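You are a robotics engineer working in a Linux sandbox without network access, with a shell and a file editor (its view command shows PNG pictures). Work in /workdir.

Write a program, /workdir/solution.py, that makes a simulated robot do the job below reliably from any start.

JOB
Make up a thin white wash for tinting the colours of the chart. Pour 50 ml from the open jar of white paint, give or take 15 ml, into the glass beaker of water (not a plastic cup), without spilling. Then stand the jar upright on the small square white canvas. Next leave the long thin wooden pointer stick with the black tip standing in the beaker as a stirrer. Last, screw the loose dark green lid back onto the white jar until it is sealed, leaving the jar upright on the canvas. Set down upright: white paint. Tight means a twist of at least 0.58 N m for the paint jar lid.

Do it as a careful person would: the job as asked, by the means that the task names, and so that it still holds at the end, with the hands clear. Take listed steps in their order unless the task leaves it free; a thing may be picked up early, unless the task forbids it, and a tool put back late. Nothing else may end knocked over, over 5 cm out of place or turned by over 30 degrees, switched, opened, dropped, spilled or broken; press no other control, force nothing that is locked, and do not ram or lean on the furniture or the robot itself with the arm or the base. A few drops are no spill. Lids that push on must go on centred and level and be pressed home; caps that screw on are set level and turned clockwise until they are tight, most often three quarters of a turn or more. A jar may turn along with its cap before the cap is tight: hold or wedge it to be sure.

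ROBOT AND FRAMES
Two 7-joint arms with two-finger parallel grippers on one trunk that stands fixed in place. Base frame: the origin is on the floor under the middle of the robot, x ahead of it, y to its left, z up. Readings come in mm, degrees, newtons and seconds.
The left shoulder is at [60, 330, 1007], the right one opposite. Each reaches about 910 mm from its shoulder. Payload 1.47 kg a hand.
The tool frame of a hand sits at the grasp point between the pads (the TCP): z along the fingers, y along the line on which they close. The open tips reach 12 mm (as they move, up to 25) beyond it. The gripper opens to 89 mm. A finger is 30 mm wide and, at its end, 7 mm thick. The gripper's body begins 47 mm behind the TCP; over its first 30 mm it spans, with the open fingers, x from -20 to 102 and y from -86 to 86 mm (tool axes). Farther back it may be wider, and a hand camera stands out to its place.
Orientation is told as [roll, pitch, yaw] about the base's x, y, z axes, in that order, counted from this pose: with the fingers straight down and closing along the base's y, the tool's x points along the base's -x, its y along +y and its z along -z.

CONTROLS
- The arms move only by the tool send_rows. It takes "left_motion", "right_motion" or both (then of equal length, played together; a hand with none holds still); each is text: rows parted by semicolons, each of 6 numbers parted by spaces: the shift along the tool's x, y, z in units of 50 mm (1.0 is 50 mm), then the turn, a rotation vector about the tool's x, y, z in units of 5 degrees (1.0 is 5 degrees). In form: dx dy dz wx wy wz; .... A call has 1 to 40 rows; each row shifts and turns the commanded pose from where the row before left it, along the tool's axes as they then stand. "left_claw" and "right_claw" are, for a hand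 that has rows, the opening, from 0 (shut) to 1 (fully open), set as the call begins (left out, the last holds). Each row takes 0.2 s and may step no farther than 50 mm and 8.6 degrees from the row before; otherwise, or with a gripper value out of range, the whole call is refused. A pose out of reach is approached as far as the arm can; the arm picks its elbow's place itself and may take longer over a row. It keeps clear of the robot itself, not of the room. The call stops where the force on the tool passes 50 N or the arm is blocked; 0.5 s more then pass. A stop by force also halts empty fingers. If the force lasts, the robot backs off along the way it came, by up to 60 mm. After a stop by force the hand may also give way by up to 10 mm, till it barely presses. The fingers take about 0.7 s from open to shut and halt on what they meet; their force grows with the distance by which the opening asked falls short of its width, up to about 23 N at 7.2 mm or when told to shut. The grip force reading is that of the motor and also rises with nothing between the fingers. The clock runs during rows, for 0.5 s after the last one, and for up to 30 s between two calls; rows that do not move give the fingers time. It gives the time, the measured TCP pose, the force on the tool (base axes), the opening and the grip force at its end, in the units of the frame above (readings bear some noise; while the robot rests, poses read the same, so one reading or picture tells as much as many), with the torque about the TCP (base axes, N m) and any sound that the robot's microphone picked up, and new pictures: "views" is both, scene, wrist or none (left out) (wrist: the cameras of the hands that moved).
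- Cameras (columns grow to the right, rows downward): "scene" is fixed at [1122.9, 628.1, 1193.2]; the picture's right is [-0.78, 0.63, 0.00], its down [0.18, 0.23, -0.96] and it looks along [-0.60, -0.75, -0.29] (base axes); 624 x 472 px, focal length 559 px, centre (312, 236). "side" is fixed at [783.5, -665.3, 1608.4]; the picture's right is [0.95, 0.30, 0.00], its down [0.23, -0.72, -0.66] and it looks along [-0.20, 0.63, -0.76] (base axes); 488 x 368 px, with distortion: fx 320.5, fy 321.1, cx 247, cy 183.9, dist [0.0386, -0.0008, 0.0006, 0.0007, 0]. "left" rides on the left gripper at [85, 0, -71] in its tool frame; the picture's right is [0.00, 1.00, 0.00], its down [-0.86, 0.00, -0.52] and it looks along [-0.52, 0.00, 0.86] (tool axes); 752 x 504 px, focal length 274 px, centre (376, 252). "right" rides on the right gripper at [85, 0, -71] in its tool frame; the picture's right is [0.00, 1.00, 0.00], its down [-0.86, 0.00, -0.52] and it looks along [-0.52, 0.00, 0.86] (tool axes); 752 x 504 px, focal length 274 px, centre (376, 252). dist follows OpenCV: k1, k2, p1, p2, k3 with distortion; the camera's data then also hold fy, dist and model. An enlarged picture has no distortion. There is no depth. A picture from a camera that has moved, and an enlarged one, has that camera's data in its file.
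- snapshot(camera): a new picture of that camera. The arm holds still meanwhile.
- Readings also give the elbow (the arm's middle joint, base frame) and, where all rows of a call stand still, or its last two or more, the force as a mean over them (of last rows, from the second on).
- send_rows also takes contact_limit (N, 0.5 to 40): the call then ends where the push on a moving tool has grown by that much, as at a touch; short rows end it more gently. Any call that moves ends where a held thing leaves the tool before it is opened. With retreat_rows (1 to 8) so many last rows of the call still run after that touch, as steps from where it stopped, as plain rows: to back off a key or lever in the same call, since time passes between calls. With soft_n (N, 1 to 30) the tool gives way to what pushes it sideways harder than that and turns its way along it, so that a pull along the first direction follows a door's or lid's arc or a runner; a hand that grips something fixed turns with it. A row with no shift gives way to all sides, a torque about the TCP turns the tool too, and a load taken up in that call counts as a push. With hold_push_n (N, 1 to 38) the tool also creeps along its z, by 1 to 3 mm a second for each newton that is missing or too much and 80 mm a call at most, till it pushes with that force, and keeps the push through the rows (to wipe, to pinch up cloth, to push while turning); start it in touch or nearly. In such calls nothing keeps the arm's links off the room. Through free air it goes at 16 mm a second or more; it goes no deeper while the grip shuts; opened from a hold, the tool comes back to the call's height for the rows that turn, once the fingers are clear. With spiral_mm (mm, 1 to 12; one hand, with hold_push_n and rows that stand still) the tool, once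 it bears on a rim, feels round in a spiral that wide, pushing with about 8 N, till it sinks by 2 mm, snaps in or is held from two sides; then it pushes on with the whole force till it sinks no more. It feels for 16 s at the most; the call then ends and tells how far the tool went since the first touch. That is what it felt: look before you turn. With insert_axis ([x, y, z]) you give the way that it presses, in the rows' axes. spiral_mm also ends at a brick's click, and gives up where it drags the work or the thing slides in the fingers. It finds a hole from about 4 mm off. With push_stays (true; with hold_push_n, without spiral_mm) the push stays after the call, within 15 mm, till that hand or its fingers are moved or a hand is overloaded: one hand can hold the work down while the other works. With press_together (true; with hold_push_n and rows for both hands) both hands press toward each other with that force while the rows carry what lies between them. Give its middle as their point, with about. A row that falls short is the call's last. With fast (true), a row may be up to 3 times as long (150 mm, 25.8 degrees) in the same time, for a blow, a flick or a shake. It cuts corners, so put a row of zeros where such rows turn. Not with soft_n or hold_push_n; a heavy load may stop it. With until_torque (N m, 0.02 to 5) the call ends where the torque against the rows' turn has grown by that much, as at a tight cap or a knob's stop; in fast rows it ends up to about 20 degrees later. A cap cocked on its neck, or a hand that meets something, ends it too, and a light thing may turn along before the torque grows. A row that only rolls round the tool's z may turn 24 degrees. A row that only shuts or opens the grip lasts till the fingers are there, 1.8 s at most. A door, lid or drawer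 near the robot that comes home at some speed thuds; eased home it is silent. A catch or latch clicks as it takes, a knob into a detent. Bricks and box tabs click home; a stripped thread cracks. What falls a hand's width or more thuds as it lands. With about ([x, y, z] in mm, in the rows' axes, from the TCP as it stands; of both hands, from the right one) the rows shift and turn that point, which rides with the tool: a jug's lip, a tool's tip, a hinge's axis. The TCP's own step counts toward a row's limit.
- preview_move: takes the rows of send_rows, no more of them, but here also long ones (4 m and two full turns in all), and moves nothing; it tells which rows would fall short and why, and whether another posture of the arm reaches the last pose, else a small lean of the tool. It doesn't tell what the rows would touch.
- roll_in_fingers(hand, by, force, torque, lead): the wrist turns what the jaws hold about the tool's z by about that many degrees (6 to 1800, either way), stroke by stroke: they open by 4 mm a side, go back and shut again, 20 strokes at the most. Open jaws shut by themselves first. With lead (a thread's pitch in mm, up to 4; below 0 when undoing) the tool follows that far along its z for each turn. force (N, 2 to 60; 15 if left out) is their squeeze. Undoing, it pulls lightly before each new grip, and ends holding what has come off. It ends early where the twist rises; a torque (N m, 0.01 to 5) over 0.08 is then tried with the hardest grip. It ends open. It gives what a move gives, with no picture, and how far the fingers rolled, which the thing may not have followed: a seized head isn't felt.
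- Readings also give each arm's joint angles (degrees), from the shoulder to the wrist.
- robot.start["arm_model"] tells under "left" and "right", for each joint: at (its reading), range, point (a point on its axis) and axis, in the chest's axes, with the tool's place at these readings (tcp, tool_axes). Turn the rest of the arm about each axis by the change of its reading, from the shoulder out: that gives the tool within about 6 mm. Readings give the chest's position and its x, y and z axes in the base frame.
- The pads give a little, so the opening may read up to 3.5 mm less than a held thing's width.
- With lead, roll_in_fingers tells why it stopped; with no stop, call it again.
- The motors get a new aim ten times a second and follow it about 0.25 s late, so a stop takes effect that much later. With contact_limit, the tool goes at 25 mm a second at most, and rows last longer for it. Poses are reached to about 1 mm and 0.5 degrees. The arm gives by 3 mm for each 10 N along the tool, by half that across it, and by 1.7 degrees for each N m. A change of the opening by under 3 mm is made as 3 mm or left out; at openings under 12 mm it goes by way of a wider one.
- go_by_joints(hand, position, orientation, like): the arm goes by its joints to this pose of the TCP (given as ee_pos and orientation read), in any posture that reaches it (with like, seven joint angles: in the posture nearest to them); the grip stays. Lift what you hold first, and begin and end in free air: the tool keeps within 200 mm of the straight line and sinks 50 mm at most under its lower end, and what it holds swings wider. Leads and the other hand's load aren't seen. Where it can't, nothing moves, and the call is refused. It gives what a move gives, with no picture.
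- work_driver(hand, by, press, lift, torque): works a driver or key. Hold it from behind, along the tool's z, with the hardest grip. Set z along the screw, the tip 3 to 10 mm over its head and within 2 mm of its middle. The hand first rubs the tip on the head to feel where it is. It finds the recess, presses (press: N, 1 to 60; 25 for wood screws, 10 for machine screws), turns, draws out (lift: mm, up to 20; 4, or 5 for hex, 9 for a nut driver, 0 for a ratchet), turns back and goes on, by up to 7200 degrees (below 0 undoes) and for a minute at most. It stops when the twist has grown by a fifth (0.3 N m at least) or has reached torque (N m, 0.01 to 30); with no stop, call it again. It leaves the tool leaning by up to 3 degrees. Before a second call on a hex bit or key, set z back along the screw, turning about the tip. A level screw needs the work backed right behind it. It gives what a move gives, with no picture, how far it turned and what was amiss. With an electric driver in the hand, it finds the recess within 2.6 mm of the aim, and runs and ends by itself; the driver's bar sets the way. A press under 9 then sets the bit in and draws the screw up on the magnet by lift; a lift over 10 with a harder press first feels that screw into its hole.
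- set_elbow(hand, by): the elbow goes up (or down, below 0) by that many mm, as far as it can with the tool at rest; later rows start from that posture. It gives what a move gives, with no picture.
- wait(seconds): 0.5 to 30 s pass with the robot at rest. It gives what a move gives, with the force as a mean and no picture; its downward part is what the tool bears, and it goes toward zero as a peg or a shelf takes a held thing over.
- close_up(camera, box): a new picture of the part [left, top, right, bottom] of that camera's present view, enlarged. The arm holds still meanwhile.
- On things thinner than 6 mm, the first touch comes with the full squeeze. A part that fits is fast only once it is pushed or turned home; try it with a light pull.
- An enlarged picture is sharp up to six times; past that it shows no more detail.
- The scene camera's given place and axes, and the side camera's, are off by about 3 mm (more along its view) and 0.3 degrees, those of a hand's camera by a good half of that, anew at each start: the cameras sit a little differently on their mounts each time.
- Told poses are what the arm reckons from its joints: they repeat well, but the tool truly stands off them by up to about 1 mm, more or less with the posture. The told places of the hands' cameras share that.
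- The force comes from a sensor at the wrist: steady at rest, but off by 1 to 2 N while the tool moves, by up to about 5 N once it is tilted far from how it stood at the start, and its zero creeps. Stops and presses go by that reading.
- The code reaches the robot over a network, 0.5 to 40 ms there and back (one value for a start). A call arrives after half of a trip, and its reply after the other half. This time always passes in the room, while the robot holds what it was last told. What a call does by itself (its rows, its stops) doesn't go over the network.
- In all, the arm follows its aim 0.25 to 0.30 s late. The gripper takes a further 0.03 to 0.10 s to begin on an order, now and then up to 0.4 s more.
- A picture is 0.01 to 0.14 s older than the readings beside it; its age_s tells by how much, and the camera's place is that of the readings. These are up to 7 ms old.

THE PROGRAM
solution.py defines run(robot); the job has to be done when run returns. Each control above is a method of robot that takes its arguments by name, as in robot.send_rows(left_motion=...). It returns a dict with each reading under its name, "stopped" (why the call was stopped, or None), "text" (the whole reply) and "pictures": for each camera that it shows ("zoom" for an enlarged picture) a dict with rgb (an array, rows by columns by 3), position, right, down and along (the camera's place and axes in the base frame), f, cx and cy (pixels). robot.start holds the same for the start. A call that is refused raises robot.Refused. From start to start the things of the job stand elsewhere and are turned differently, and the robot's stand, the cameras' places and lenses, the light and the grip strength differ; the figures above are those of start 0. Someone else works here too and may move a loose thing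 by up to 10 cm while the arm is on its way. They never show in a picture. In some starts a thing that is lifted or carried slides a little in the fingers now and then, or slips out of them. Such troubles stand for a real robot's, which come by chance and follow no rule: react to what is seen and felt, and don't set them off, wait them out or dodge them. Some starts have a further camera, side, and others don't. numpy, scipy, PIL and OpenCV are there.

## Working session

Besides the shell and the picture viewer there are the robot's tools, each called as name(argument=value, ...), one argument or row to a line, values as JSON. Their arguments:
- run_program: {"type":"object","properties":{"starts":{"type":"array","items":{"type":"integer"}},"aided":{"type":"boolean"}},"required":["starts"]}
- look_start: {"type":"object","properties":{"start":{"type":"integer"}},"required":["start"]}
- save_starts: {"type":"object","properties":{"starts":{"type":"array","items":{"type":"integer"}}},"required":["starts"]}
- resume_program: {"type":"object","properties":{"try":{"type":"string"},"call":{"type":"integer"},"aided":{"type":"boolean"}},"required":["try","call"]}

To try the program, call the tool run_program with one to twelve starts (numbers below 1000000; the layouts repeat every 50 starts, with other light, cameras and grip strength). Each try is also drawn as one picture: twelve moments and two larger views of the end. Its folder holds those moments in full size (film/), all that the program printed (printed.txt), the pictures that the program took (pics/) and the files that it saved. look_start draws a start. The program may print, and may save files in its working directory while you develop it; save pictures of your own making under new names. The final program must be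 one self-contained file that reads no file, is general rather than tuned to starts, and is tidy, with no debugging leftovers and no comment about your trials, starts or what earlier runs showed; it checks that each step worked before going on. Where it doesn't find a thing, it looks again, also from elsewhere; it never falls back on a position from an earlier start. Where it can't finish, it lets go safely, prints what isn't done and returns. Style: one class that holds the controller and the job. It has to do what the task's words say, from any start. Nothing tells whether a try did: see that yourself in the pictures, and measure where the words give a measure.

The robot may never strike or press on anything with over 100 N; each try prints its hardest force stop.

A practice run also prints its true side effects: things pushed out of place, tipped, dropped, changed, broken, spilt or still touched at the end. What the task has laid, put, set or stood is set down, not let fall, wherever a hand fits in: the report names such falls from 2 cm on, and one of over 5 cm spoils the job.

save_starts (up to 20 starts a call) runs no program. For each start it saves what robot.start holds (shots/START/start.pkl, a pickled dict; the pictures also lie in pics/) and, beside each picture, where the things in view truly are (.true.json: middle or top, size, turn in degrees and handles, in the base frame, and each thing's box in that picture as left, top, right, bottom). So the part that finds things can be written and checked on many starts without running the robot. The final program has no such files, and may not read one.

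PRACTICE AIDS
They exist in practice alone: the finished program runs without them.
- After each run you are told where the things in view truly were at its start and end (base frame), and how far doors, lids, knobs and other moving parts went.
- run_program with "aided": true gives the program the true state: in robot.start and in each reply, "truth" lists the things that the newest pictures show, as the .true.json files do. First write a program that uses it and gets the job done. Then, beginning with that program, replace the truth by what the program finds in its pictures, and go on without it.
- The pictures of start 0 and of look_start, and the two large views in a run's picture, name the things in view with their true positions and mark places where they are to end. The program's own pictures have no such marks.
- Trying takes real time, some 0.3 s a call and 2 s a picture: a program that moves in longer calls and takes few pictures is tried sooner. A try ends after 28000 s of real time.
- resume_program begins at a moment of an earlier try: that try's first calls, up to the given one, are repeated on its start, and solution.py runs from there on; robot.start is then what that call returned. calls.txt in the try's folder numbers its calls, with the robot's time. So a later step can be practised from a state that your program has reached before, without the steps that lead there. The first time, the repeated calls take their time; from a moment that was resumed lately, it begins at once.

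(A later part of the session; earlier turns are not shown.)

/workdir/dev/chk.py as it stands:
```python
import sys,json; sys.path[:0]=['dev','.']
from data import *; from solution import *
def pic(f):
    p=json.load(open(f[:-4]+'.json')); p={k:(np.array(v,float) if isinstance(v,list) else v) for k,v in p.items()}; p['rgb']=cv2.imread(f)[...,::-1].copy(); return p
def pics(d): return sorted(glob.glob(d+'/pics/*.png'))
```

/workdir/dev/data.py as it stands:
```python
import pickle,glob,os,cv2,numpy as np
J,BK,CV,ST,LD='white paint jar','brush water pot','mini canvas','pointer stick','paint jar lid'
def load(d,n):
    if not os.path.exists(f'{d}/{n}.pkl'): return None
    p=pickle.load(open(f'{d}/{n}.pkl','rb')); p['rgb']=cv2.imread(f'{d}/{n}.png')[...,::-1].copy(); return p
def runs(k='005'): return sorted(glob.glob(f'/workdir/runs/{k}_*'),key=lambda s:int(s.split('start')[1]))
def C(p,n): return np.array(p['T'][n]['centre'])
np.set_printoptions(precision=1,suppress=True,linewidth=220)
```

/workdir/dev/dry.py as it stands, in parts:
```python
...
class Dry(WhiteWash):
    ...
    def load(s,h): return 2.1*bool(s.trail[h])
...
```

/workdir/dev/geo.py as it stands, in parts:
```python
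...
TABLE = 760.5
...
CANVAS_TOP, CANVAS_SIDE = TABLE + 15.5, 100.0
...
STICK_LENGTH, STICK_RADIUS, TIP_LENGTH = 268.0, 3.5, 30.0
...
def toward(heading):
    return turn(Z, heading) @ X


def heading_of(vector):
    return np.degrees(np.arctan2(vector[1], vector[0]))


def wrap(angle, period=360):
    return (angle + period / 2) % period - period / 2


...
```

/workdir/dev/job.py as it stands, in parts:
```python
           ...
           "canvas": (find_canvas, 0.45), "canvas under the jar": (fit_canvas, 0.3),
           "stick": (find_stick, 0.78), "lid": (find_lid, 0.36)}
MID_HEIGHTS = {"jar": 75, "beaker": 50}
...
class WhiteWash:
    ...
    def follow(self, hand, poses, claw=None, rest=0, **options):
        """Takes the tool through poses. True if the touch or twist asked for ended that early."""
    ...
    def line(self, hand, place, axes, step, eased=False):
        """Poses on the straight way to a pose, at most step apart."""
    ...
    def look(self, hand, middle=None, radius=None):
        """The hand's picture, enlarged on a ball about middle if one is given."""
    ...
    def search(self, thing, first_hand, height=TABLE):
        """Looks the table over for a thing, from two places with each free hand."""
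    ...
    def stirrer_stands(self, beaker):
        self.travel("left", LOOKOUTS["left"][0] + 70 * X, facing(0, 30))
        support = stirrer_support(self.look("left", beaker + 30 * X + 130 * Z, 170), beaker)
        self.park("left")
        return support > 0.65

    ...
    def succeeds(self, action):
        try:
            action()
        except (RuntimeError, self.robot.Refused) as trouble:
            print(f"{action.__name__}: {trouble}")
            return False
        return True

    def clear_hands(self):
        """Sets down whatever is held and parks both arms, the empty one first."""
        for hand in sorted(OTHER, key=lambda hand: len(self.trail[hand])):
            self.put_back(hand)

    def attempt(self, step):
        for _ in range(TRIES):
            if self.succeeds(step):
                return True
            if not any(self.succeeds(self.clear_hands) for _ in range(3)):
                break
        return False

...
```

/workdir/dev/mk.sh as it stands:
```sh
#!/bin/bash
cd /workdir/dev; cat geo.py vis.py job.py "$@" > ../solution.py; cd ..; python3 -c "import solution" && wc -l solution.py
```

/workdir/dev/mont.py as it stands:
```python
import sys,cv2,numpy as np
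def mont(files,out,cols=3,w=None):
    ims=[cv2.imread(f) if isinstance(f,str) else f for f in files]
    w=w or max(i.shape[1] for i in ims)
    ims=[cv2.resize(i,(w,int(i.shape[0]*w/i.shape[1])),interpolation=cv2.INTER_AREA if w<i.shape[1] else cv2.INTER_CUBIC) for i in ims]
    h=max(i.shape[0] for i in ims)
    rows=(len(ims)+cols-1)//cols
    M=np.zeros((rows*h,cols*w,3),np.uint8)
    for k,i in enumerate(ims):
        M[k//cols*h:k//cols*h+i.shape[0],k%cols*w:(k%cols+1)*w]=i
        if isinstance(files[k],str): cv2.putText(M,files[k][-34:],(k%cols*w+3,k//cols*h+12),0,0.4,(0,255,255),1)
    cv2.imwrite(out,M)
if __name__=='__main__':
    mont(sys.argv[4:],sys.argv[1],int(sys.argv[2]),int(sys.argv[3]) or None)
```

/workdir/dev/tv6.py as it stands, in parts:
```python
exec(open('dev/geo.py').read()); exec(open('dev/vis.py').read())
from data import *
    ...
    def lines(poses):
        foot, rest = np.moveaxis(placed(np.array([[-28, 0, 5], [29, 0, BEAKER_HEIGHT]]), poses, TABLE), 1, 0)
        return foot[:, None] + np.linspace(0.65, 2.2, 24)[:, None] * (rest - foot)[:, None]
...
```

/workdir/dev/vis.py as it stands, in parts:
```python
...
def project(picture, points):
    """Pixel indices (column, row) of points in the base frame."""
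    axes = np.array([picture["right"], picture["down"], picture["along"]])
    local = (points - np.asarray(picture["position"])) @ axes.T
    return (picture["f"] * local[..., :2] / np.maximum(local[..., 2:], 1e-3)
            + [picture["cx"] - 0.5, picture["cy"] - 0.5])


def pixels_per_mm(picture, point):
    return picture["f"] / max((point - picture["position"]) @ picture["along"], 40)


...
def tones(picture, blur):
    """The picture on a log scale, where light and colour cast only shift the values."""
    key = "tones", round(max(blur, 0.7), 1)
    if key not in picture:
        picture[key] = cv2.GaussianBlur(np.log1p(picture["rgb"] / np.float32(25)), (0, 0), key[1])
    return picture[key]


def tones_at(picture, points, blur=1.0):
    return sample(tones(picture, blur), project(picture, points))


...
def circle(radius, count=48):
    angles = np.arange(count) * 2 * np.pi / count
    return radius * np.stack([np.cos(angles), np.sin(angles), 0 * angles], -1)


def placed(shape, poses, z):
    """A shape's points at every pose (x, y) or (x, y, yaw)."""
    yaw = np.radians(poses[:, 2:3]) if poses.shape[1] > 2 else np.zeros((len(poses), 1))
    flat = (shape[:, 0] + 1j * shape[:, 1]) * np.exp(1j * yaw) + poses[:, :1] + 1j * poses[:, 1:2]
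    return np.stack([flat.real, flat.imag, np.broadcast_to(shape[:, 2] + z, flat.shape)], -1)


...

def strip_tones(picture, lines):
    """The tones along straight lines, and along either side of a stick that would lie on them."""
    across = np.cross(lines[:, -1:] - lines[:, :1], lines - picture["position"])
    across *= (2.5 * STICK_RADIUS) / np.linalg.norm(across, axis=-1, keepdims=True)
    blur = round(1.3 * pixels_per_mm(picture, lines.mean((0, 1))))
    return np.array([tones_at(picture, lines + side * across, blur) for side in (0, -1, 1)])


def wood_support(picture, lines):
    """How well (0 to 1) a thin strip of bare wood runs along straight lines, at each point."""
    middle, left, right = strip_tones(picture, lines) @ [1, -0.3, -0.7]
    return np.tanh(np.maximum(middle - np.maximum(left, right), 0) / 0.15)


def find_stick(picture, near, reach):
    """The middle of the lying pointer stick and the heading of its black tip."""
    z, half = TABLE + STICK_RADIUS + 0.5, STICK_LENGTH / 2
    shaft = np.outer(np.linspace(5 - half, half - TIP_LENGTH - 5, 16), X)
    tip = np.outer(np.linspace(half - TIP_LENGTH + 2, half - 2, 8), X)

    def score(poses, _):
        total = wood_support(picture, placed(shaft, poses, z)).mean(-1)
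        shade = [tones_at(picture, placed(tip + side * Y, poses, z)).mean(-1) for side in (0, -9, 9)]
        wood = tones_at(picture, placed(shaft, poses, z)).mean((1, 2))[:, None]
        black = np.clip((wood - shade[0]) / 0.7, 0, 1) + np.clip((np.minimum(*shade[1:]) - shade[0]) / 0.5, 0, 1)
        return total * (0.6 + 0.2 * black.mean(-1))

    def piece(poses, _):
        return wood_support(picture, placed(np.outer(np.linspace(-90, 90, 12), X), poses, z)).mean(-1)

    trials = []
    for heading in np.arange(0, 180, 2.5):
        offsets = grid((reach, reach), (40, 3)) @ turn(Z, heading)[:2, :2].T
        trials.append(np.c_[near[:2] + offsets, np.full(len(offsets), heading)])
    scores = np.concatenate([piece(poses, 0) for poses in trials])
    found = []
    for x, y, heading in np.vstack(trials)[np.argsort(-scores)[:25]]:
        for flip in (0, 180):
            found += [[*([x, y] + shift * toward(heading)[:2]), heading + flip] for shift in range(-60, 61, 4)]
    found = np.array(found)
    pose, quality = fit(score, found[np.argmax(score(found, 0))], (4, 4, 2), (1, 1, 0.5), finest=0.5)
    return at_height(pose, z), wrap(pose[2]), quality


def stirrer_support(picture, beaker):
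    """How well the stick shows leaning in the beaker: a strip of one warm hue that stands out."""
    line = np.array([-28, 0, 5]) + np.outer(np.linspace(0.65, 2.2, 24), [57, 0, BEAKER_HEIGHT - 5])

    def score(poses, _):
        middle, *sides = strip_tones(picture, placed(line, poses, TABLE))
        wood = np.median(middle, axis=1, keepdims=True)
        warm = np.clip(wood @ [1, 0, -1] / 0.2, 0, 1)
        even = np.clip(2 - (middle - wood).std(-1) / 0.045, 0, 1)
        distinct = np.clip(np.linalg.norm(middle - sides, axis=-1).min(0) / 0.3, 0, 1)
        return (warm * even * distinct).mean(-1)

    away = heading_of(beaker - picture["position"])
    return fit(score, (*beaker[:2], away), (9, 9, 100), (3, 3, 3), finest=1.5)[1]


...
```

```bash
cd /workdir; cat > dev/sdata.py <<'E'
exec(open('dev/chk.py').read())
import re
def stick_set():
    S=[]
    for f in sorted(glob.glob('runs/*/log.txt')):
        d=os.path.dirname(f)
        rows=re.findall(r"SEE find_stick \('#(\d+)', (\[.*?\]), (\d+)\) -> \((\[.*?\]), (-?[0-9.]+), (-?[0-9.]+)\)",open(f).read())
        for n,near,reach,place,yaw,sc in rows:
            S.append(dict(d=d,n='im%03d'%int(n),near=np.array(eval(near)),reach=int(reach),place=np.array(eval(place)),yaw=float(yaw),sc=float(sc)))
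    for d,fs,t in (('runs/017_start45',['143_zoom','144_zoom','145_zoom','146_zoom','148_zoom','149_zoom','150_zoom','151_zoom','154_left'],(667,150.5,178.5)),('runs/017_start48',['203_zoom','204_zoom','205_zoom','206_zoom','208_zoom','209_zoom','212_left'],(647,195,-175.4))):
        for f in fs: S.append(dict(d=d,n='pics/'+f,near=np.array([t[0]+10,t[1]-10,TABLE]),reach=70,place=np.array([*t[:2],TABLE+4]),yaw=t[2],sc=1))
    return S
def get(s): return pic(f"{s['d']}/{s['n']}.png") if s['n'].startswith('pics') else load(s['d'],s['n'])
E
cat > dev/s2.py <<'E'
exec(open('dev/sdata.py').read())
np.set_printoptions(precision=2)
S=stick_set(); print(len(S))
shaft=np.outer(np.linspace(-129,99,24),X)
for s in S[::3]+S[-16:]:
    if s['sc']<0.78: continue
    p=get(s)
    m,l,r=strip_tones(p,placed(shaft,np.array([[*s['place'][:2],s['yaw']]]),TABLE+4))[:,0]
    w=np.median(m,0); white=np.percentile(tones(p,1).reshape(-1,3),95,axis=0)
    print(s['d'][5:],s['n'][-8:],s['sc'],'wood',w,'RG %.2f GB %.2f'%(w[0]-w[1],w[1]-w[2]),'dev',np.percentile((m-w).std(-1),[50,90]),'lum',np.percentile(np.abs((m-w).mean(-1)),[50,90]),'dist',np.percentile(np.minimum(np.linalg.norm(m-l,axis=-1),np.linalg.norm(m-r,axis=-1)),[10,50]),'cd',np.percentile(np.minimum((m-l).std(-1),(m-r).std(-1)),[10,50]))
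E
python3 dev/s2.py
```

```text
164
007_start0 im147 0.98 wood [1.72 1.7  1.47] RG 0.02 GB 0.23 dev [0.01 0.01] lum [0.03 0.07] dist [0.29 0.38] cd [0.15 0.16]
007_start0 im152 0.96 wood [1.95 1.95 1.77] RG 0.00 GB 0.18 dev [0.02 0.04] lum [0.07 0.16] dist [0.22 0.49] cd [0.12 0.15]
007_start13 im121 0.96 wood [2.05 1.97 1.73] RG 0.08 GB 0.24 dev [0.01 0.02] lum [0.02 0.05] dist [0.24 0.35] cd [0.12 0.14]
007_start3 im099 0.98 wood [1.95 1.86 1.54] RG 0.09 GB 0.32 dev [0.01 0.01] lum [0.03 0.07] dist [0.3  0.55] cd [0.15 0.17]
007_start5 im097 0.85 wood [1.81 1.71 1.43] RG 0.11 GB 0.28 dev [0.01 0.12] lum [0.04 1.18] dist [0.08 0.32] cd [0.04 0.15]
007_start5 im102 0.96 wood [2.03 1.92 1.68] RG 0.10 GB 0.24 dev [0.01 0.03] lum [0.07 0.12] dist [0.24 0.4 ] cd [0.12 0.15]
009_start51 im129 0.96 wood [1.98 1.94 1.74] RG 0.04 GB 0.20 dev [0.01 0.01] lum [0.   0.02] dist [0.22 0.3 ] cd [0.12 0.14]
009_start52 im094 0.98 wood [1.72 1.62 1.38] RG 0.09 GB 0.24 dev [0.   0.01] lum [0.02 0.07] dist [0.29 0.43] cd [0.15 0.16]
009_start53 im093 0.96 wood [1.78 1.78 1.55] RG 0.00 GB 0.22 dev [0.01 0.02] lum [0.03 0.07] dist [0.22 0.42] cd [0.12 0.14]
009_start53 im099 0.96 wood [1.85 1.82 1.6 ] RG 0.02 GB 0.23 dev [0.02 0.04] lum [0.1  0.17] dist [0.24 0.42] cd [0.12 0.15]
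009_start54 im116 0.96 wood [1.89 1.84 1.64] RG 0.05 GB 0.20 dev [0.01 0.02] lum [0.01 0.02] dist [0.22 0.34] cd [0.12 0.14]
009_start56 im091 0.98 wood [1.83 1.67 1.36] RG 0.16 GB 0.31 dev [0.01 0.01] lum [0.04 0.08] dist [0.3  0.45] cd [0.16 0.17]
009_start58 im110 0.98 wood [1.78 1.72 1.47] RG 0.06 GB 0.25 dev [0.01 0.01] lum [0.02 0.05] dist [0.28 0.5 ] cd [0.15 0.17]
009_start59 im110 0.86 wood [1.76 1.65 1.34] RG 0.11 GB 0.31 dev [0.01 0.13] lum [0.02 1.13] dist [0.08 0.36] cd [0.04 0.16]
009_start59 im115 0.96 wood [1.93 1.82 1.57] RG 0.12 GB 0.24 dev [0.01 0.03] lum [0.07 0.14] dist [0.24 0.46] cd [0.12 0.15]
009_start60 im101 0.95 wood [1.94 1.87 1.68] RG 0.07 GB 0.19 dev [0.01 0.02] lum [0.02 0.07] dist [0.24 0.36] cd [0.12 0.13]
009_start63 im125 0.98 wood [1.82 1.72 1.46] RG 0.10 GB 0.26 dev [0.   0.01] lum [0.02 0.04] dist [0.32 0.4 ] cd [0.15 0.17]
009_start64 im134 0.85 wood [1.84 1.76 1.48] RG 0.07 GB 0.28 dev [0.01 0.11] lum [0.02 1.2 ] dist [0.07 0.36] cd [0.04 0.15]
009_start64 im139 0.96 wood [2.02 1.95 1.7 ] RG 0.07 GB 0.25 dev [0.01 0.03] lum [0.06 0.13] dist [0.23 0.47] cd [0.13 0.14]
011_start65 im187 0.96 wood [1.99 1.97 1.71] RG 0.02 GB 0.25 dev [0.01 0.02] lum [0.03 0.08] dist [0.24 0.37] cd [0.12 0.15]
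011_start65 im219 0.9 wood [1.74 1.69 1.38] RG 0.04 GB 0.31 dev [0.01 0.08] lum [0.08 1.3 ] dist [0.27 0.38] cd [0.08 0.17]
011_start66 im197 0.98 wood [1.82 1.74 1.49] RG 0.08 GB 0.25 dev [0.   0.01] lum [0.02 0.05] dist [0.28 0.41] cd [0.15 0.16]
011_start66 im202 0.96 wood [1.93 1.85 1.64] RG 0.08 GB 0.21 dev [0.01 0.02] lum [0.09 0.15] dist [0.23 0.49] cd [0.13 0.15]
011_start66 im234 0.96 wood [2.01 1.94 1.74] RG 0.07 GB 0.21 dev [0.01 0.01] lum [0.05 0.07] dist [0.25 0.46] cd [0.13 0.14]
011_start67 im210 0.98 wood [1.77 1.66 1.34] RG 0.11 GB 0.32 dev [0.01 0.01] lum [0.04 0.1 ] dist [0.28 0.37] cd [0.16 0.17]
011_start67 im243 0.97 wood [1.82 1.71 1.4 ] RG 0.11 GB 0.31 dev [0.01 0.01] lum [0.01 0.05] dist [0.27 0.4 ] cd [0.15 0.16]
011_start67 im248 0.96 wood [2.03 1.92 1.67] RG 0.11 GB 0.25 dev [0.01 0.02] lum [0.05 0.09] dist [0.24 0.52] cd [0.12 0.14]
011_start68 im206 0.95 wood [1.91 1.83 1.61] RG 0.08 GB 0.22 dev [0.01 0.02] lum [0.02 0.07] dist [0.23 0.36] cd [0.12 0.13]
011_start68 im238 0.98 wood [1.78 1.68 1.39] RG 0.10 GB 0.28 dev [0.   0.01] lum [0.02 0.05] dist [0.29 0.45] cd [0.16 0.17]
013_start23 im097 0.86 wood [1.71 1.63 1.36] RG 0.08 GB 0.26 dev [0.01 0.11] lum [0.02 1.12] dist [0.09 0.39] cd [0.04 0.17]
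013_start23 im102 0.96 wood [1.96 1.9  1.7 ] RG 0.06 GB 0.21 dev [0.01 0.02] lum [0.06 0.1 ] dist [0.23 0.48] cd [0.12 0.14]
013_start29 im171 0.95 wood [1.92 1.87 1.69] RG 0.05 GB 0.18 dev [0.01 0.02] lum [0.02 0.04] dist [0.22 0.38] cd [0.12 0.13]
014_start53 im102 0.98 wood [1.78 1.74 1.49] RG 0.04 GB 0.25 dev [0.   0.01] lum [0.03 0.1 ] dist [0.27 0.48] cd [0.15 0.17]
014_start61 im088 0.85 wood [1.87 1.8  1.54] RG 0.08 GB 0.26 dev [0.01 0.1 ] lum [0.03 1.25] dist [0.08 0.32] cd [0.04 0.15]
014_start61 im093 0.96 wood [2.05 1.98 1.75] RG 0.08 GB 0.23 dev [0.01 0.03] lum [0.1  0.15] dist [0.25 0.45] cd [0.12 0.15]
014_start72 im116 0.96 wood [1.93 1.88 1.68] RG 0.05 GB 0.20 dev [0.01 0.02] lum [0.01 0.05] dist [0.21 0.38] cd [0.12 0.14]
014_start73 im089 0.98 wood [1.62 1.55 1.26] RG 0.07 GB 0.29 dev [0.01 0.01] lum [0.05 0.1 ] dist [0.3  0.43] cd [0.16 0.17]
014_start79 im143 0.98 wood [1.74 1.63 1.36] RG 0.11 GB 0.27 dev [0.   0.01] lum [0.02 0.05] dist [0.28 0.41] cd [0.15 0.16]
014_start79 im148 0.96 wood [1.99 1.89 1.65] RG 0.10 GB 0.24 dev [0.01 0.03] lum [0.09 0.16] dist [0.24 0.49] cd [0.12 0.15]
016_start36 im132 0.96 wood [1.95 1.87 1.68] RG 0.08 GB 0.19 dev [0.01 0.02] lum [0.03 0.06] dist [0.22 0.35] cd [0.12 0.14]
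016_start38 im125 0.98 wood [1.86 1.75 1.46] RG 0.11 GB 0.29 dev [0.01 0.01] lum [0.02 0.07] dist [0.28 0.43] cd [0.15 0.17]
016_start63 im127 0.85 wood [1.92 1.82 1.56] RG 0.10 GB 0.26 dev [0.   0.14] lum [0.01 1.7 ] dist [0.08 0.36] cd [0.01 0.17]
016_start63 im132 0.96 wood [2.02 1.93 1.73] RG 0.09 GB 0.20 dev [0.01 0.02] lum [0.08 0.13] dist [0.25 0.47] cd [0.13 0.15]
017_start45 145_zoom 1 wood [1.76 1.68 1.51] RG 0.07 GB 0.17 dev [0.02 0.03] lum [0.05 0.11] dist [0.17 0.22] cd [0.07 0.1 ]
017_start45 149_zoom 1 wood [0. 0. 0.] RG 0.00 GB 0.00 dev [0. 0.] lum [0. 0.] dist [0. 0.] cd [0. 0.]
017_start45 154_left 1 wood [1.88 1.81 1.61] RG 0.07 GB 0.20 dev [0.01 0.02] lum [0.08 0.13] dist [0.19 0.25] cd [0.09 0.12]
017_start48 205_zoom 1 wood [1.98 1.9  1.7 ] RG 0.08 GB 0.20 dev [0.01 0.02] lum [0.04 0.1 ] dist [0.16 0.25] cd [0.07 0.12]
017_start48 209_zoom 1 wood [1.95 1.86 1.65] RG 0.09 GB 0.22 dev [0.02 0.03] lum [0.06 0.11] dist [0.24 0.42] cd [0.12 0.15]
017_start45 143_zoom 1 wood [1.8  1.74 1.56] RG 0.07 GB 0.18 dev [0.02 0.03] lum [0.07 0.12] dist [0.17 0.25] cd [0.07 0.12]
017_start45 144_zoom 1 wood [1.77 1.69 1.51] RG 0.08 GB 0.17 dev [0.02 0.03] lum [0.04 0.08] dist [0.2  0.27] cd [0.08 0.12]
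017_start45 145_zoom 1 wood [1.76 1.68 1.51] RG 0.07 GB 0.17 dev [0.02 0.03] lum [0.05 0.11] dist [0.17 0.22] cd [0.07 0.1 ]
017_start45 146_zoom 1 wood [0. 0. 0.] RG 0.00 GB 0.00 dev [0. 0.] lum [0. 0.] dist [0. 0.] cd [0. 0.]
017_start45 148_zoom 1 wood [0. 0. 0.] RG 0.00 GB 0.00 dev [0. 0.] lum [0. 0.] dist [0. 0.] cd [0. 0.]
017_start45 149_zoom 1 wood [0. 0. 0.] RG 0.00 GB 0.00 dev [0. 0.] lum [0. 0.] dist [0. 0.] cd [0. 0.]
017_start45 150_zoom 1 wood [1.39 1.28 1.02] RG 0.11 GB 0.26 dev [0.01 0.05] lum [0.11 0.21] dist [0.38 0.83] cd [0.12 0.17]
017_start45 151_zoom 1 wood [1.38 1.25 0.92] RG 0.13 GB 0.34 dev [0.02 0.06] lum [0.12 0.22] dist [0.45 0.76] cd [0.14 0.19]
017_start45 154_left 1 wood [1.88 1.81 1.61] RG 0.07 GB 0.20 dev [0.01 0.02] lum [0.08 0.13] dist [0.19 0.25] cd [0.09 0.12]
017_start48 203_zoom 1 wood [2.   1.91 1.71] RG 0.09 GB 0.20 dev [0.02 0.03] lum [0.06 0.11] dist [0.17 0.24] cd [0.08 0.14]
017_start48 204_zoom 1 wood [2.1  2.01 1.8 ] RG 0.09 GB 0.21 dev [0.02 0.03] lum [0.06 0.11] dist [0.18 0.27] cd [0.08 0.14]
017_start48 205_zoom 1 wood [1.98 1.9  1.7 ] RG 0.08 GB 0.20 dev [0.01 0.02] lum [0.04 0.1 ] dist [0.16 0.25] cd [0.07 0.12]
017_start48 206_zoom 1 wood [2.02 1.93 1.73] RG 0.09 GB 0.20 dev [0.02 0.03] lum [0.06 0.11] dist [0.18 0.27] cd [0.07 0.14]
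017_start48 208_zoom 1 wood [1.99 1.9  1.69] RG 0.10 GB 0.21 dev [0.02 0.03] lum [0.04 0.09] dist [0.21 0.39] cd [0.11 0.15]
017_start48 209_zoom 1 wood [1.95 1.86 1.65] RG 0.09 GB 0.22 dev [0.02 0.03] lum [0.06 0.11] dist [0.24 0.42] cd [0.12 0.15]
017_start48 212_left 1 wood [2.19 2.1  1.9 ] RG 0.09 GB 0.20 dev [0.   0.01] lum [0.05 0.12] dist [0.18 0.27] cd [0.08 0.13]
```

```bash
cd /workdir; cp dev/vis.py dev/vis_v3.py; cp dev/job.py dev/job_v3.py; python3 - <<'E'
s=open('dev/vis.py').read()
a=s.index('def strip_tones'); b=s.index('def find_stick')
s=s[:a]+'''def wood_support(picture, lines):
    """How well (0 to 1) the stick shows on each line: a thin strip of one even, yellowish hue."""
    across = np.cross(lines[:, -1:] - lines[:, :1], lines - picture["position"])
    across *= (2.5 * STICK_RADIUS) / np.linalg.norm(across, axis=-1, keepdims=True)
    blur = round(1.3 * pixels_per_mm(picture, lines.mean((0, 1))))
    middle, *sides = (tones_at(picture, lines + side * across, blur) for side in (0, -1, 1))
    wood = np.median(middle, axis=1, keepdims=True)
    yellowish = np.clip(wood @ [0, 1, -1] / 0.1 - 0.5, 0, 1) * np.clip(2 + wood @ [1, -1, 0] / 0.06, 0, 1)
    even = np.clip(2 - (middle - wood).std(-1) / 0.045, 0, 1)
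    distinct = np.tanh(np.linalg.norm(middle - sides, axis=-1).min(0) / 0.17)
    return (yellowish * even * distinct).mean(-1)


'''+s[b:]
s=s.replace('wood_support(picture, placed(shaft, poses, z)).mean(-1)','wood_support(picture, placed(shaft, poses, z))')
s=s.replace('poses, z)).mean(-1)\n\n    trials','poses, z))\n\n    trials')
a=s.index('        middle, *sides = strip_tones'); b=s.index('    away = heading_of(beaker - picture')
s=s[:a]+'        return wood_support(picture, placed(line, poses, TABLE))\n\n'+s[b:]
s=s.replace('leaning in the beaker: a strip of one warm hue that stands out.','leaning in the beaker.')
open('dev/vis.py','w').write(s)
E
bash dev/mk.sh; cat > dev/s3.py <<'E'
exec(open('dev/sdata.py').read())
import time
S=stick_set(); sc=[]
for s in S:
    p=get(s); t=time.process_time(); r=find_stick(p,s['near'],s['reach']); t=time.process_time()-t
    d=(r[0]-s['place']); e=(d@toward(s['yaw']),d@toward(s['yaw']+90),wrap(r[1]-s['yaw']))
    sc.append((r[2],t))
    if s['sc']<0.78 or r[2]<0.8 or abs(e[0])>4 or abs(e[1])>1.5 or abs(e[2])>1 or s['sc']==1: print(s['d'][5:],s['n'][-8:],s['reach'],s['sc'],'new %.2f'%r[2],np.array(e),'%.1fs'%t)
print(np.percentile(sc,[0,5,50,100],axis=0)*100)
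E
python3 dev/s3.py
```

```text
1134 solution.py
007_start13 im118 200 0.85 new 0.85 [-4.5  0.1  0.5] 0.8s
007_start13 im119 70 0.98 new 0.98 [-4.7 -0.9  0.2] 0.2s
007_start3 im091 200 0.73 new 0.63 [175.2 -36.8 100.2] 0.8s
007_start3 im092 70 0.71 new 0.30 [  97.9   27.1 -178.8] 0.2s
007_start3 im093 360 0.73 new 0.73 [ 0.9 -0.7  0.2] 1.9s
007_start3 im094 70 0.74 new 0.74 [ 0.4 -1.1  0.2] 0.1s
007_start3 im096 200 0.73 new 0.64 [172.5 -38.8  98.2] 0.5s
007_start3 im097 70 0.71 new 0.31 [39.3 54.5  0.5] 0.1s
009_start53 im086 200 0.73 new 0.67 [174.  -40.5  98. ] 0.5s
009_start53 im087 70 0.72 new 0.26 [  -0.     3.  -179.8] 0.1s
009_start53 im088 360 0.74 new 0.73 [ 0.6  0.4 -0.8] 1.9s
009_start53 im089 70 0.74 new 0.74 [ 0.4 -0.6  0. ] 0.1s
009_start53 im091 200 0.74 new 0.67 [172.8 -41.7  98. ] 0.5s
009_start53 im092 70 0.72 new 0.35 [ 5.5 -3.5  0. ] 0.1s
009_start54 im114 70 0.85 new 0.86 [ 4.  -0.1 -0.8] 0.1s
009_start58 im107 200 0.72 new 0.66 [175.6 -37.6 100.2] 0.5s
009_start58 im108 70 0.71 new 0.32 [-1.9 -5.1  1. ] 0.1s
009_start58 im114 24 0.96 new 0.97 [-0.2  1.6 -0.5] 0.1s
009_start60 im103 24 0.95 new 0.96 [-0.3  1.6 -0.5] 0.1s
011_start65 im185 70 0.91 new 0.89 [ 1.7 -1.7  0. ] 0.1s
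011_start66 im202 24 0.96 new 0.97 [-0.8  1.7 -0.2] 0.1s
011_start66 im236 24 0.96 new 0.98 [-0.3  0.6 -1.2] 0.1s
013_start23 im102 24 0.96 new 0.96 [ 0.5  0.4 -1.2] 0.1s
014_start53 im094 200 0.73 new 0.67 [174.7 -38.9  99. ] 0.6s
014_start53 im095 70 0.72 new 0.34 [ 0.  -3.   0.2] 0.1s
014_start53 im096 360 0.74 new 0.73 [ 1.3 -1.2  0.8] 1.7s
014_start53 im097 70 0.74 new 0.74 [-0.1 -0.5 -0.2] 0.1s
014_start53 im099 200 0.73 new 0.61 [173.3 -45.2  98.8] 0.6s
014_start53 im100 70 0.72 new 0.33 [-7.   4.5 -0.5] 0.1s
014_start53 im107 24 0.96 new 0.97 [-0.3  1.6 -0.5] 0.1s
016_start38 im129 24 0.96 new 0.96 [-0.3  1.6 -0.2] 0.1s
017_start45 143_zoom 70 1 new 0.93 [-3.   2.6  0. ] 0.1s
017_start45 144_zoom 70 1 new 0.93 [-3.   2.6  0.5] 0.1s
017_start45 145_zoom 70 1 new 0.94 [-2.   2.6  0. ] 0.1s
017_start45 146_zoom 70 1 new 0.18 [ 37.4 -42.4  66.5] 0.1s
017_start45 148_zoom 70 1 new 0.20 [ -11.7   34.  -166. ] 0.1s
017_start45 149_zoom 70 1 new 0.00 [ 92.3  85.9 179.2] 0.1s
017_start45 150_zoom 70 1 new 0.97 [-0.5 -1.4  0.2] 0.1s
017_start45 151_zoom 70 1 new 0.98 [-2.5 -0.4 -0.5] 0.1s
017_start45 154_left 70 1 new 0.93 [ 0.6  0.7 -0.5] 0.1s
017_start48 203_zoom 70 1 new 0.91 [ 1.5  0.1 -0.3] 0.1s
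017_start48 204_zoom 70 1 new 0.92 [ 1.4 -0.9 -0.1] 0.1s
017_start48 205_zoom 70 1 new 0.90 [ 0.9 -1.5 -0.1] 0.1s
017_start48 206_zoom 70 1 new 0.92 [ 0.5  0.2 -0.3] 0.1s
017_start48 208_zoom 70 1 new 0.95 [-2.   0.4  0.2] 0.1s
017_start48 209_zoom 70 1 new 0.96 [-1.9  0.9 -0.1] 0.1s
017_start48 212_left 70 1 new 0.92 [ 2.  -0.6  0.2] 0.1s
[[  0.    6.2]
 [ 33.8   6.5]
 [ 96.4  11. ]
 [ 98.8 259.2]]
```

```bash
cd /workdir; cat > dev/s4.py <<'E'
exec(open('dev/sdata.py').read())
from mont import mont
ims=[]
for s in stick_set():
    if s['d'].endswith('014_start53') and s['sc']<0.8:
        p=get(s); r=find_stick(p,s['near'],s['reach']); print(s['n'],r)
        im=p['rgb'][...,::-1].copy()
        for k in (-134,134):
            u=project(p,r[0]+k*toward(r[1])); cv2.circle(im,tuple(int(x) for x in u),6,(0,0,255) if k>0 else (255,255,0),2)
        ims.append(im)
mont(ims,'v/a.png',3,600)
E
python3 dev/s4.py
```

```text
im094 (array([560.3,  95.2, 764.5]), np.float64(7.75), 0.6730559496991466)
im095 (array([599. , 269. , 764.5]), np.float64(-90.25), 0.33716985177682435)
im096 (array([560.3,  95.2, 764.5]), np.float64(7.75), 0.7291561041395784)
im097 (array([560.8,  95.2, 764.5]), np.float64(7.5), 0.7381767891347408)
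im099 (array([557.3,  94.7, 764.5]), np.float64(8.75), 0.6119466498494148)
im100 (array([607. , 274.5, 764.5]), np.float64(-90.5), 0.3251492084891852)
```

View /workdir/v/a.png

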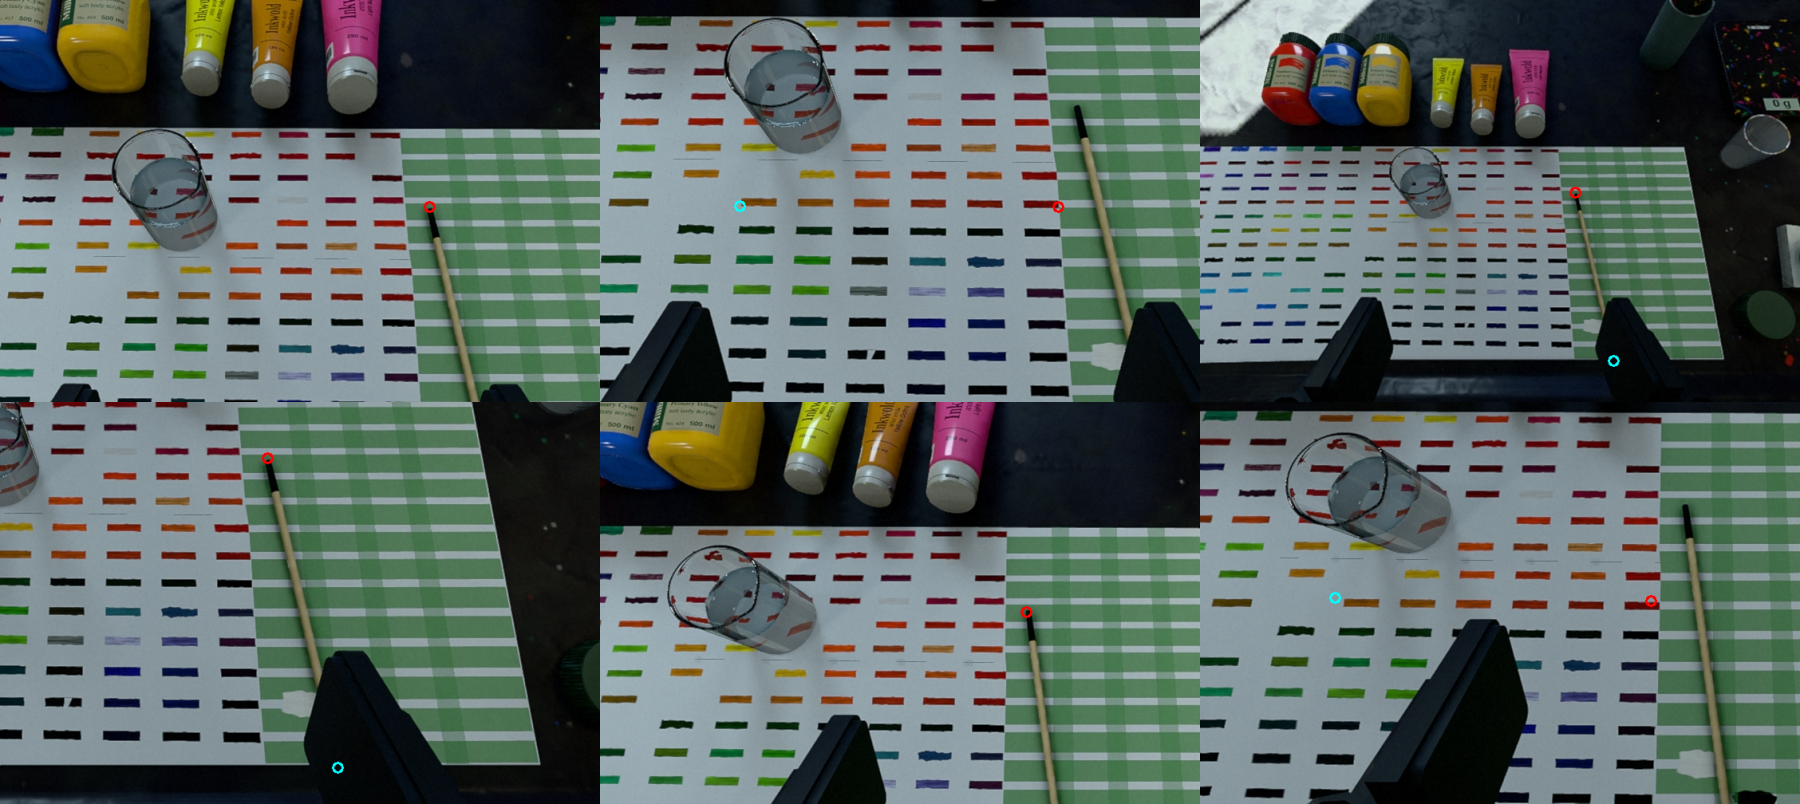

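```bash
cd /workdir; cat > dev/s5.py <<'E'
exec(open('dev/sdata.py').read())
pos=[];neg=[];fp=[]
for f in sorted(glob.glob('runs/*/log.txt')):
    d=os.path.dirname(f); L=open(f).read()
    rows=re.findall(r"SEE stirrer_support \('#(\d+)', (\[.*?\])\) -> ([0-9.]+)",L)
    last=None
    for n,b,sc in rows:
        v=stirrer_support(load(d,'im%03d'%int(n)),np.array(eval(b)))
        (pos if float(sc)>0.65 else neg).append((round(v,2),float(sc),d[5:]))
        if float(sc)>0.65: last=int(n)
    for n in re.findall(r"SEE find_(?:lid|canvas|jar) \('#(\d+)', \[.*?\], (?:200|360)\)",L):
        if last and int(n)>last:
            p=load(d,'im%03d'%int(n)); r=find_stick(p,np.array([640,-190,TABLE]),360); fp.append((round(r[2],2),r[0],d[5:],n))
print(sorted(pos)[:6]); print(sorted(neg)[-6:]); print(sorted(fp,key=lambda x:x[0])[-5:])
for d,f in (('runs/017_start45','148_zoom'),('runs/017_start45','150_zoom')):
    print(find_stick(pic(f'{d}/pics/{f}.png'),np.array([800,-400,TABLE]),300))
E
python3 dev/s5.py
```

```text
[(0.75, 0.75, '007_start0'), (0.79, 0.79, '007_start5'), (0.87, 0.87, '007_start13'), (0.98, 0.99, '014_start61'), (0.99, 0.99, '011_start66'), (0.99, 0.99, '016_start38')]
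[(0.45, 0.35, '009_start64'), (0.45, 0.35, '011_start68'), (0.49, 0.33, '016_start38'), (0.51, 0.41, '009_start59'), (0.59, 0.44, '011_start67'), (0.64, 0.44, '011_start67')]
[(0.7, array([1014.7, -404.4,  764.5]), '016_start38', '205'), (0.71, array([1019.7, -404.2,  764.5]), '016_start38', '217'), (0.72, array([ 993.8, -490.1,  764.5]), '013_start23', '124'), (0.72, array([1020.2, -404.2,  764.5]), '016_start38', '151'), (0.73, array([416. , 123.5, 764.5]), '011_start65', '245')]
(array([ 696.6, -119.8,  764.5]), np.float64(-139.25), 0.5337285464906933)
(array([ 975. , -565.6,  764.5]), np.float64(-33.5), 0.7555114755885033)
```

```bash
cd /workdir; cat > dev/s6.py <<'E'
exec(open('dev/sdata.py').read())
from mont import mont
ims=[]
for p,near,reach in ((load('runs/016_start38','im205'),(640,-190),360),(load('runs/013_start23','im124'),(640,-190),360),(load('runs/011_start65','im245'),(640,-190),360),(pic('runs/017_start45/pics/150_zoom.png'),(800,-400),300),(pic('runs/017_start45/pics/148_zoom.png'),(800,-400),300)):
        r=find_stick(p,np.array([*near,TABLE]),reach)
        im=p['rgb'][...,::-1].copy()
        for k in (-134,134):
            u=project(p,r[0]+k*toward(r[1])); cv2.circle(im,tuple(int(x) for x in u),6,(0,0,255) if k>0 else (255,255,0),2)
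        ims.append(im)
mont(ims,'v/a.png',3,600)
E
python3 dev/s6.py
```

```text
(no output)
```

View /workdir/v/a.png

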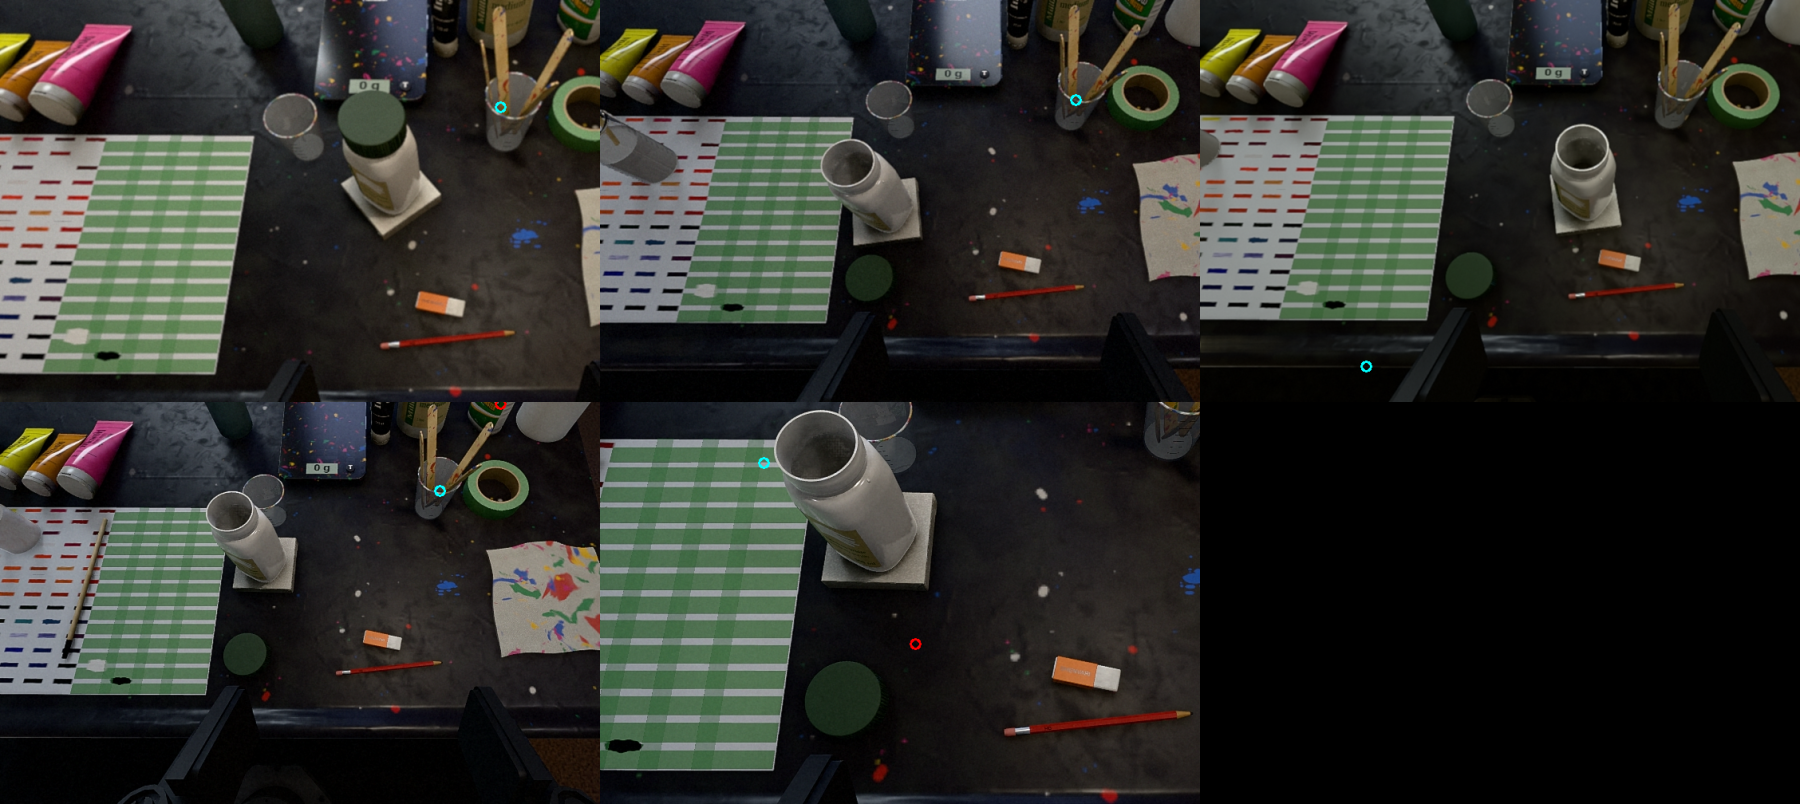

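```bash
cd /workdir; python3 - <<'E'
s=open('dev/vis.py').read()
a=s.index('    wood = np.median(middle, axis=1'); b=s.index('def find_stick')
s=s[:a]+'''    wood = np.median(middle, axis=1, keepdims=True)
    red, green, blue = np.moveaxis(wood, -1, 0)
    pale_yellow = np.min([(green - blue - 0.05) / 0.1, (red - green + 0.12) / 0.06, (green - 0.5) / 0.4], 0)
    even = np.clip(2 - (middle - wood).std(-1) / 0.045, 0, 1)
    distinct = np.tanh((middle - sides).var(-1).min(0) / 0.065 ** 2)
    return (np.clip(pale_yellow, 0, 1) * even * distinct).mean(-1)


'''+s[b:]
s=s.replace('a thin strip of one even, yellowish hue.','a thin strip of one even, pale yellow.')
open('dev/vis.py','w').write(s)
E
bash dev/mk.sh; python3 dev/s3.py & python3 dev/s5.py > /tmp/s5.txt; wait; cat /tmp/s5.txt
```

```text
1135 solution.py
007_start3 im091 200 0.73 new 0.62 [175.3 -42.2  99.5] 0.7s
007_start3 im092 70 0.71 new 0.37 [  95.5    3.1 -179. ] 0.1s
007_start3 im093 360 0.73 new 0.75 [ 0.1 -0.1  0. ] 2.0s
007_start3 im094 70 0.74 new 0.75 [-0.1 -0.5  0. ] 0.1s
007_start3 im096 200 0.73 new 0.66 [174.5 -38.8  99.2] 0.7s
007_start3 im097 70 0.71 new 0.30 [ -36.2   54.  -179.5] 0.1s
007_start5 im102 24 0.96 new 0.99 [-0.3  1.6 -0.2] 0.1s
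009_start53 im086 200 0.73 new 0.69 [173.5 -41.   97.5] 0.6s
009_start53 im087 70 0.72 new 0.26 [  -0.     3.  -179.8] 0.1s
009_start53 im088 360 0.74 new 0.75 [-0.4  0.6 -0.8] 2.5s
009_start53 im089 70 0.74 new 0.75 [0. 0. 0.] 0.2s
009_start53 im091 200 0.74 new 0.69 [174.3 -42.1  99. ] 1.1s
009_start53 im092 70 0.72 new 0.35 [ 5.5 -3.5  0. ] 0.2s
009_start54 im114 70 0.85 new 0.87 [ 4.1  0.4 -1. ] 0.1s
009_start56 im091 70 0.98 new 1.00 [-4.   0.1  0.2] 0.1s
009_start58 im107 200 0.72 new 0.68 [175.6 -37.6 100.2] 0.9s
009_start58 im108 70 0.71 new 0.33 [-1.9 -5.1  1. ] 0.2s
011_start65 im185 70 0.91 new 0.91 [ 2.  -2.8  0. ] 0.2s
011_start66 im231 200 0.98 new 1.00 [-5.4  0.8  0.2] 1.2s
013_start29 im169 70 0.97 new 1.00 [-4.5  0.6  0. ] 0.2s
014_start53 im094 200 0.73 new 0.69 [174.2 -39.4  99. ] 1.1s
014_start53 im095 70 0.72 new 0.35 [ 0.  -3.   0.2] 0.2s
014_start53 im096 360 0.74 new 0.75 [ 0.4 -1.   0.8] 2.7s
014_start53 im097 70 0.74 new 0.75 [ 0.   0.  -0.5] 0.2s
014_start53 im099 200 0.73 new 0.62 [172.8 -42.7  98. ] 1.0s
014_start53 im100 70 0.72 new 0.33 [-7.5  4.5 -0.5] 0.2s
016_start38 im129 24 0.96 new 1.00 [-0.1  2.5 -1. ] 0.1s
017_start45 143_zoom 70 1 new 0.97 [-0.9  1.6 -0.2] 0.1s
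017_start45 144_zoom 70 1 new 0.98 [-3.4  1.1 -0.2] 0.1s
017_start45 145_zoom 70 1 new 0.98 [-1.9  1.6 -0.2] 0.1s
017_start45 146_zoom 70 1 new 0.17 [ 17.5 -65.8  59. ] 0.1s
017_start45 148_zoom 70 1 new 0.13 [ 42.   37.4 -90. ] 0.1s
017_start45 149_zoom 70 1 new 0.00 [ 92.3  85.9 179.2] 0.1s
017_start45 150_zoom 70 1 new 0.99 [-5.  -1.   0.5] 0.1s
017_start45 151_zoom 70 1 new 0.98 [-2.5 -0.4 -0.5] 0.1s
017_start45 154_left 70 1 new 0.99 [1.1 0.2 0. ] 0.1s
017_start48 203_zoom 70 1 new 0.99 [ 2.  -0.6  0.7] 0.1s
017_start48 204_zoom 70 1 new 0.99 [ 0.5 -0.4 -0.3] 0.1s
017_start48 205_zoom 70 1 new 0.97 [ 0.9 -1.  -0.3] 0.2s
017_start48 206_zoom 70 1 new 0.99 [-0.1 -0.9 -0.1] 0.2s
017_start48 208_zoom 70 1 new 1.00 [-2.  -0.6  0.2] 0.2s
017_start48 209_zoom 70 1 new 0.99 [ 0.5  0.1 -0.1] 0.2s
017_start48 212_left 70 1 new 0.99 [ 1.  -0.8 -0.3] 0.2s
[[  0.    7.6]
 [ 35.5   7.9]
 [ 99.9  13.9]
 [100.  304.8]]
[(0.75, 0.75, '007_start0'), (0.79, 0.79, '007_start5'), (0.87, 0.87, '007_start13'), (0.97, 0.99, '011_start66'), (0.98, 1.0, '014_start53'), (0.99, 0.99, '016_start38')]
[(0.22, 0.32, '014_start61'), (0.23, 0.3, '011_start65'), (0.24, 0.34, '011_start65'), (0.31, 0.35, '007_start3'), (0.36, 0.44, '011_start67'), (0.37, 0.44, '011_start67')]
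[(0.55, array([ 989. , -555.7,  764.5]), '016_start63', '154'), (0.56, array([ 882.8, -540.8,  764.5]), '009_start53', '125'), (0.56, array([798.1,  16.1, 764.5]), '011_start67', '270'), (0.56, array([851.9, 227.2, 764.5]), '016_start63', '209'), (0.56, array([851.9, 227.2, 764.5]), '016_start63', '221')]
(array([ 526.3, -401.9,  764.5]), np.float64(-84.0), 0.339227557182312)
(array([ 983.1, -570.6,  764.5]), np.float64(-33.75), 0.46003231406211853)
```

```bash
cd /workdir; sed -i 's/"stick": (find_stick, 0.78)/"stick": (find_stick, 0.66)/; s/return support > 0.65/return support > 0.6/' dev/job.py; sed -n 76,96p runs/017_start45/calls.txt | tr '\n' '|'; cat > dev/p4.py <<'E'

DROPS=[(4,0.7),(4,1.0),(5,0.3)]
def plan(w):
    w.clear_hands(); w.jar,_=w.search('jar','right',CANVAS_TOP)
    real=w.carry
    for nth,share in DROPS:
        def carry(hand,place,axes,step=25):
            if len(w.trail[hand])+1==nth and abs(axes[2,2])<0.6:
                poses=w.line(hand,place,axes,step,eased=True); k=int(share*len(poses))
                w.trail[hand].append(w.aim[hand]); w.follow(hand,poses[:k]); w.follow(hand,poses[k:k+2],claw=0.2,rest=2); w.follow(hand,[],claw=0,rest=1)
                raise RuntimeError('test drop %s %s'%(nth,share))
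            real(hand,place,axes,step)
        w.carry=carry
        w.succeeds(w.add_stirrer); w.succeeds(w.clear_hands); w.look('left')
        print(w.T.get('pointer stick'),w.T.get('brush water pot'))
    w.carry=real
    print(w.attempt(w.add_stirrer))
E
bash dev/mk.sh dbg.py p4.py
```

```text
76 79.3 s send_rows|77 81.9 s go_by_joints|78 81.9 s snapshot|79 82.1 s close_up|80 84.3 s send_rows|81 84.3 s close_up|82 87.4 s send_rows|83 88.3 s send_rows|84 89.9 s send_rows|85 91.6 s send_rows|86 93.8 s go_by_joints|87 96.5 s go_by_joints|88 96.5 s close_up|89 96.9 s close_up|90 97.3 s close_up|91 100.5 s go_by_joints|92 100.5 s close_up|93 103.6 s go_by_joints|94 103.6 s close_up|95 104.4 s close_up|96 108.8 s go_by_joints|1222 solution.py
```

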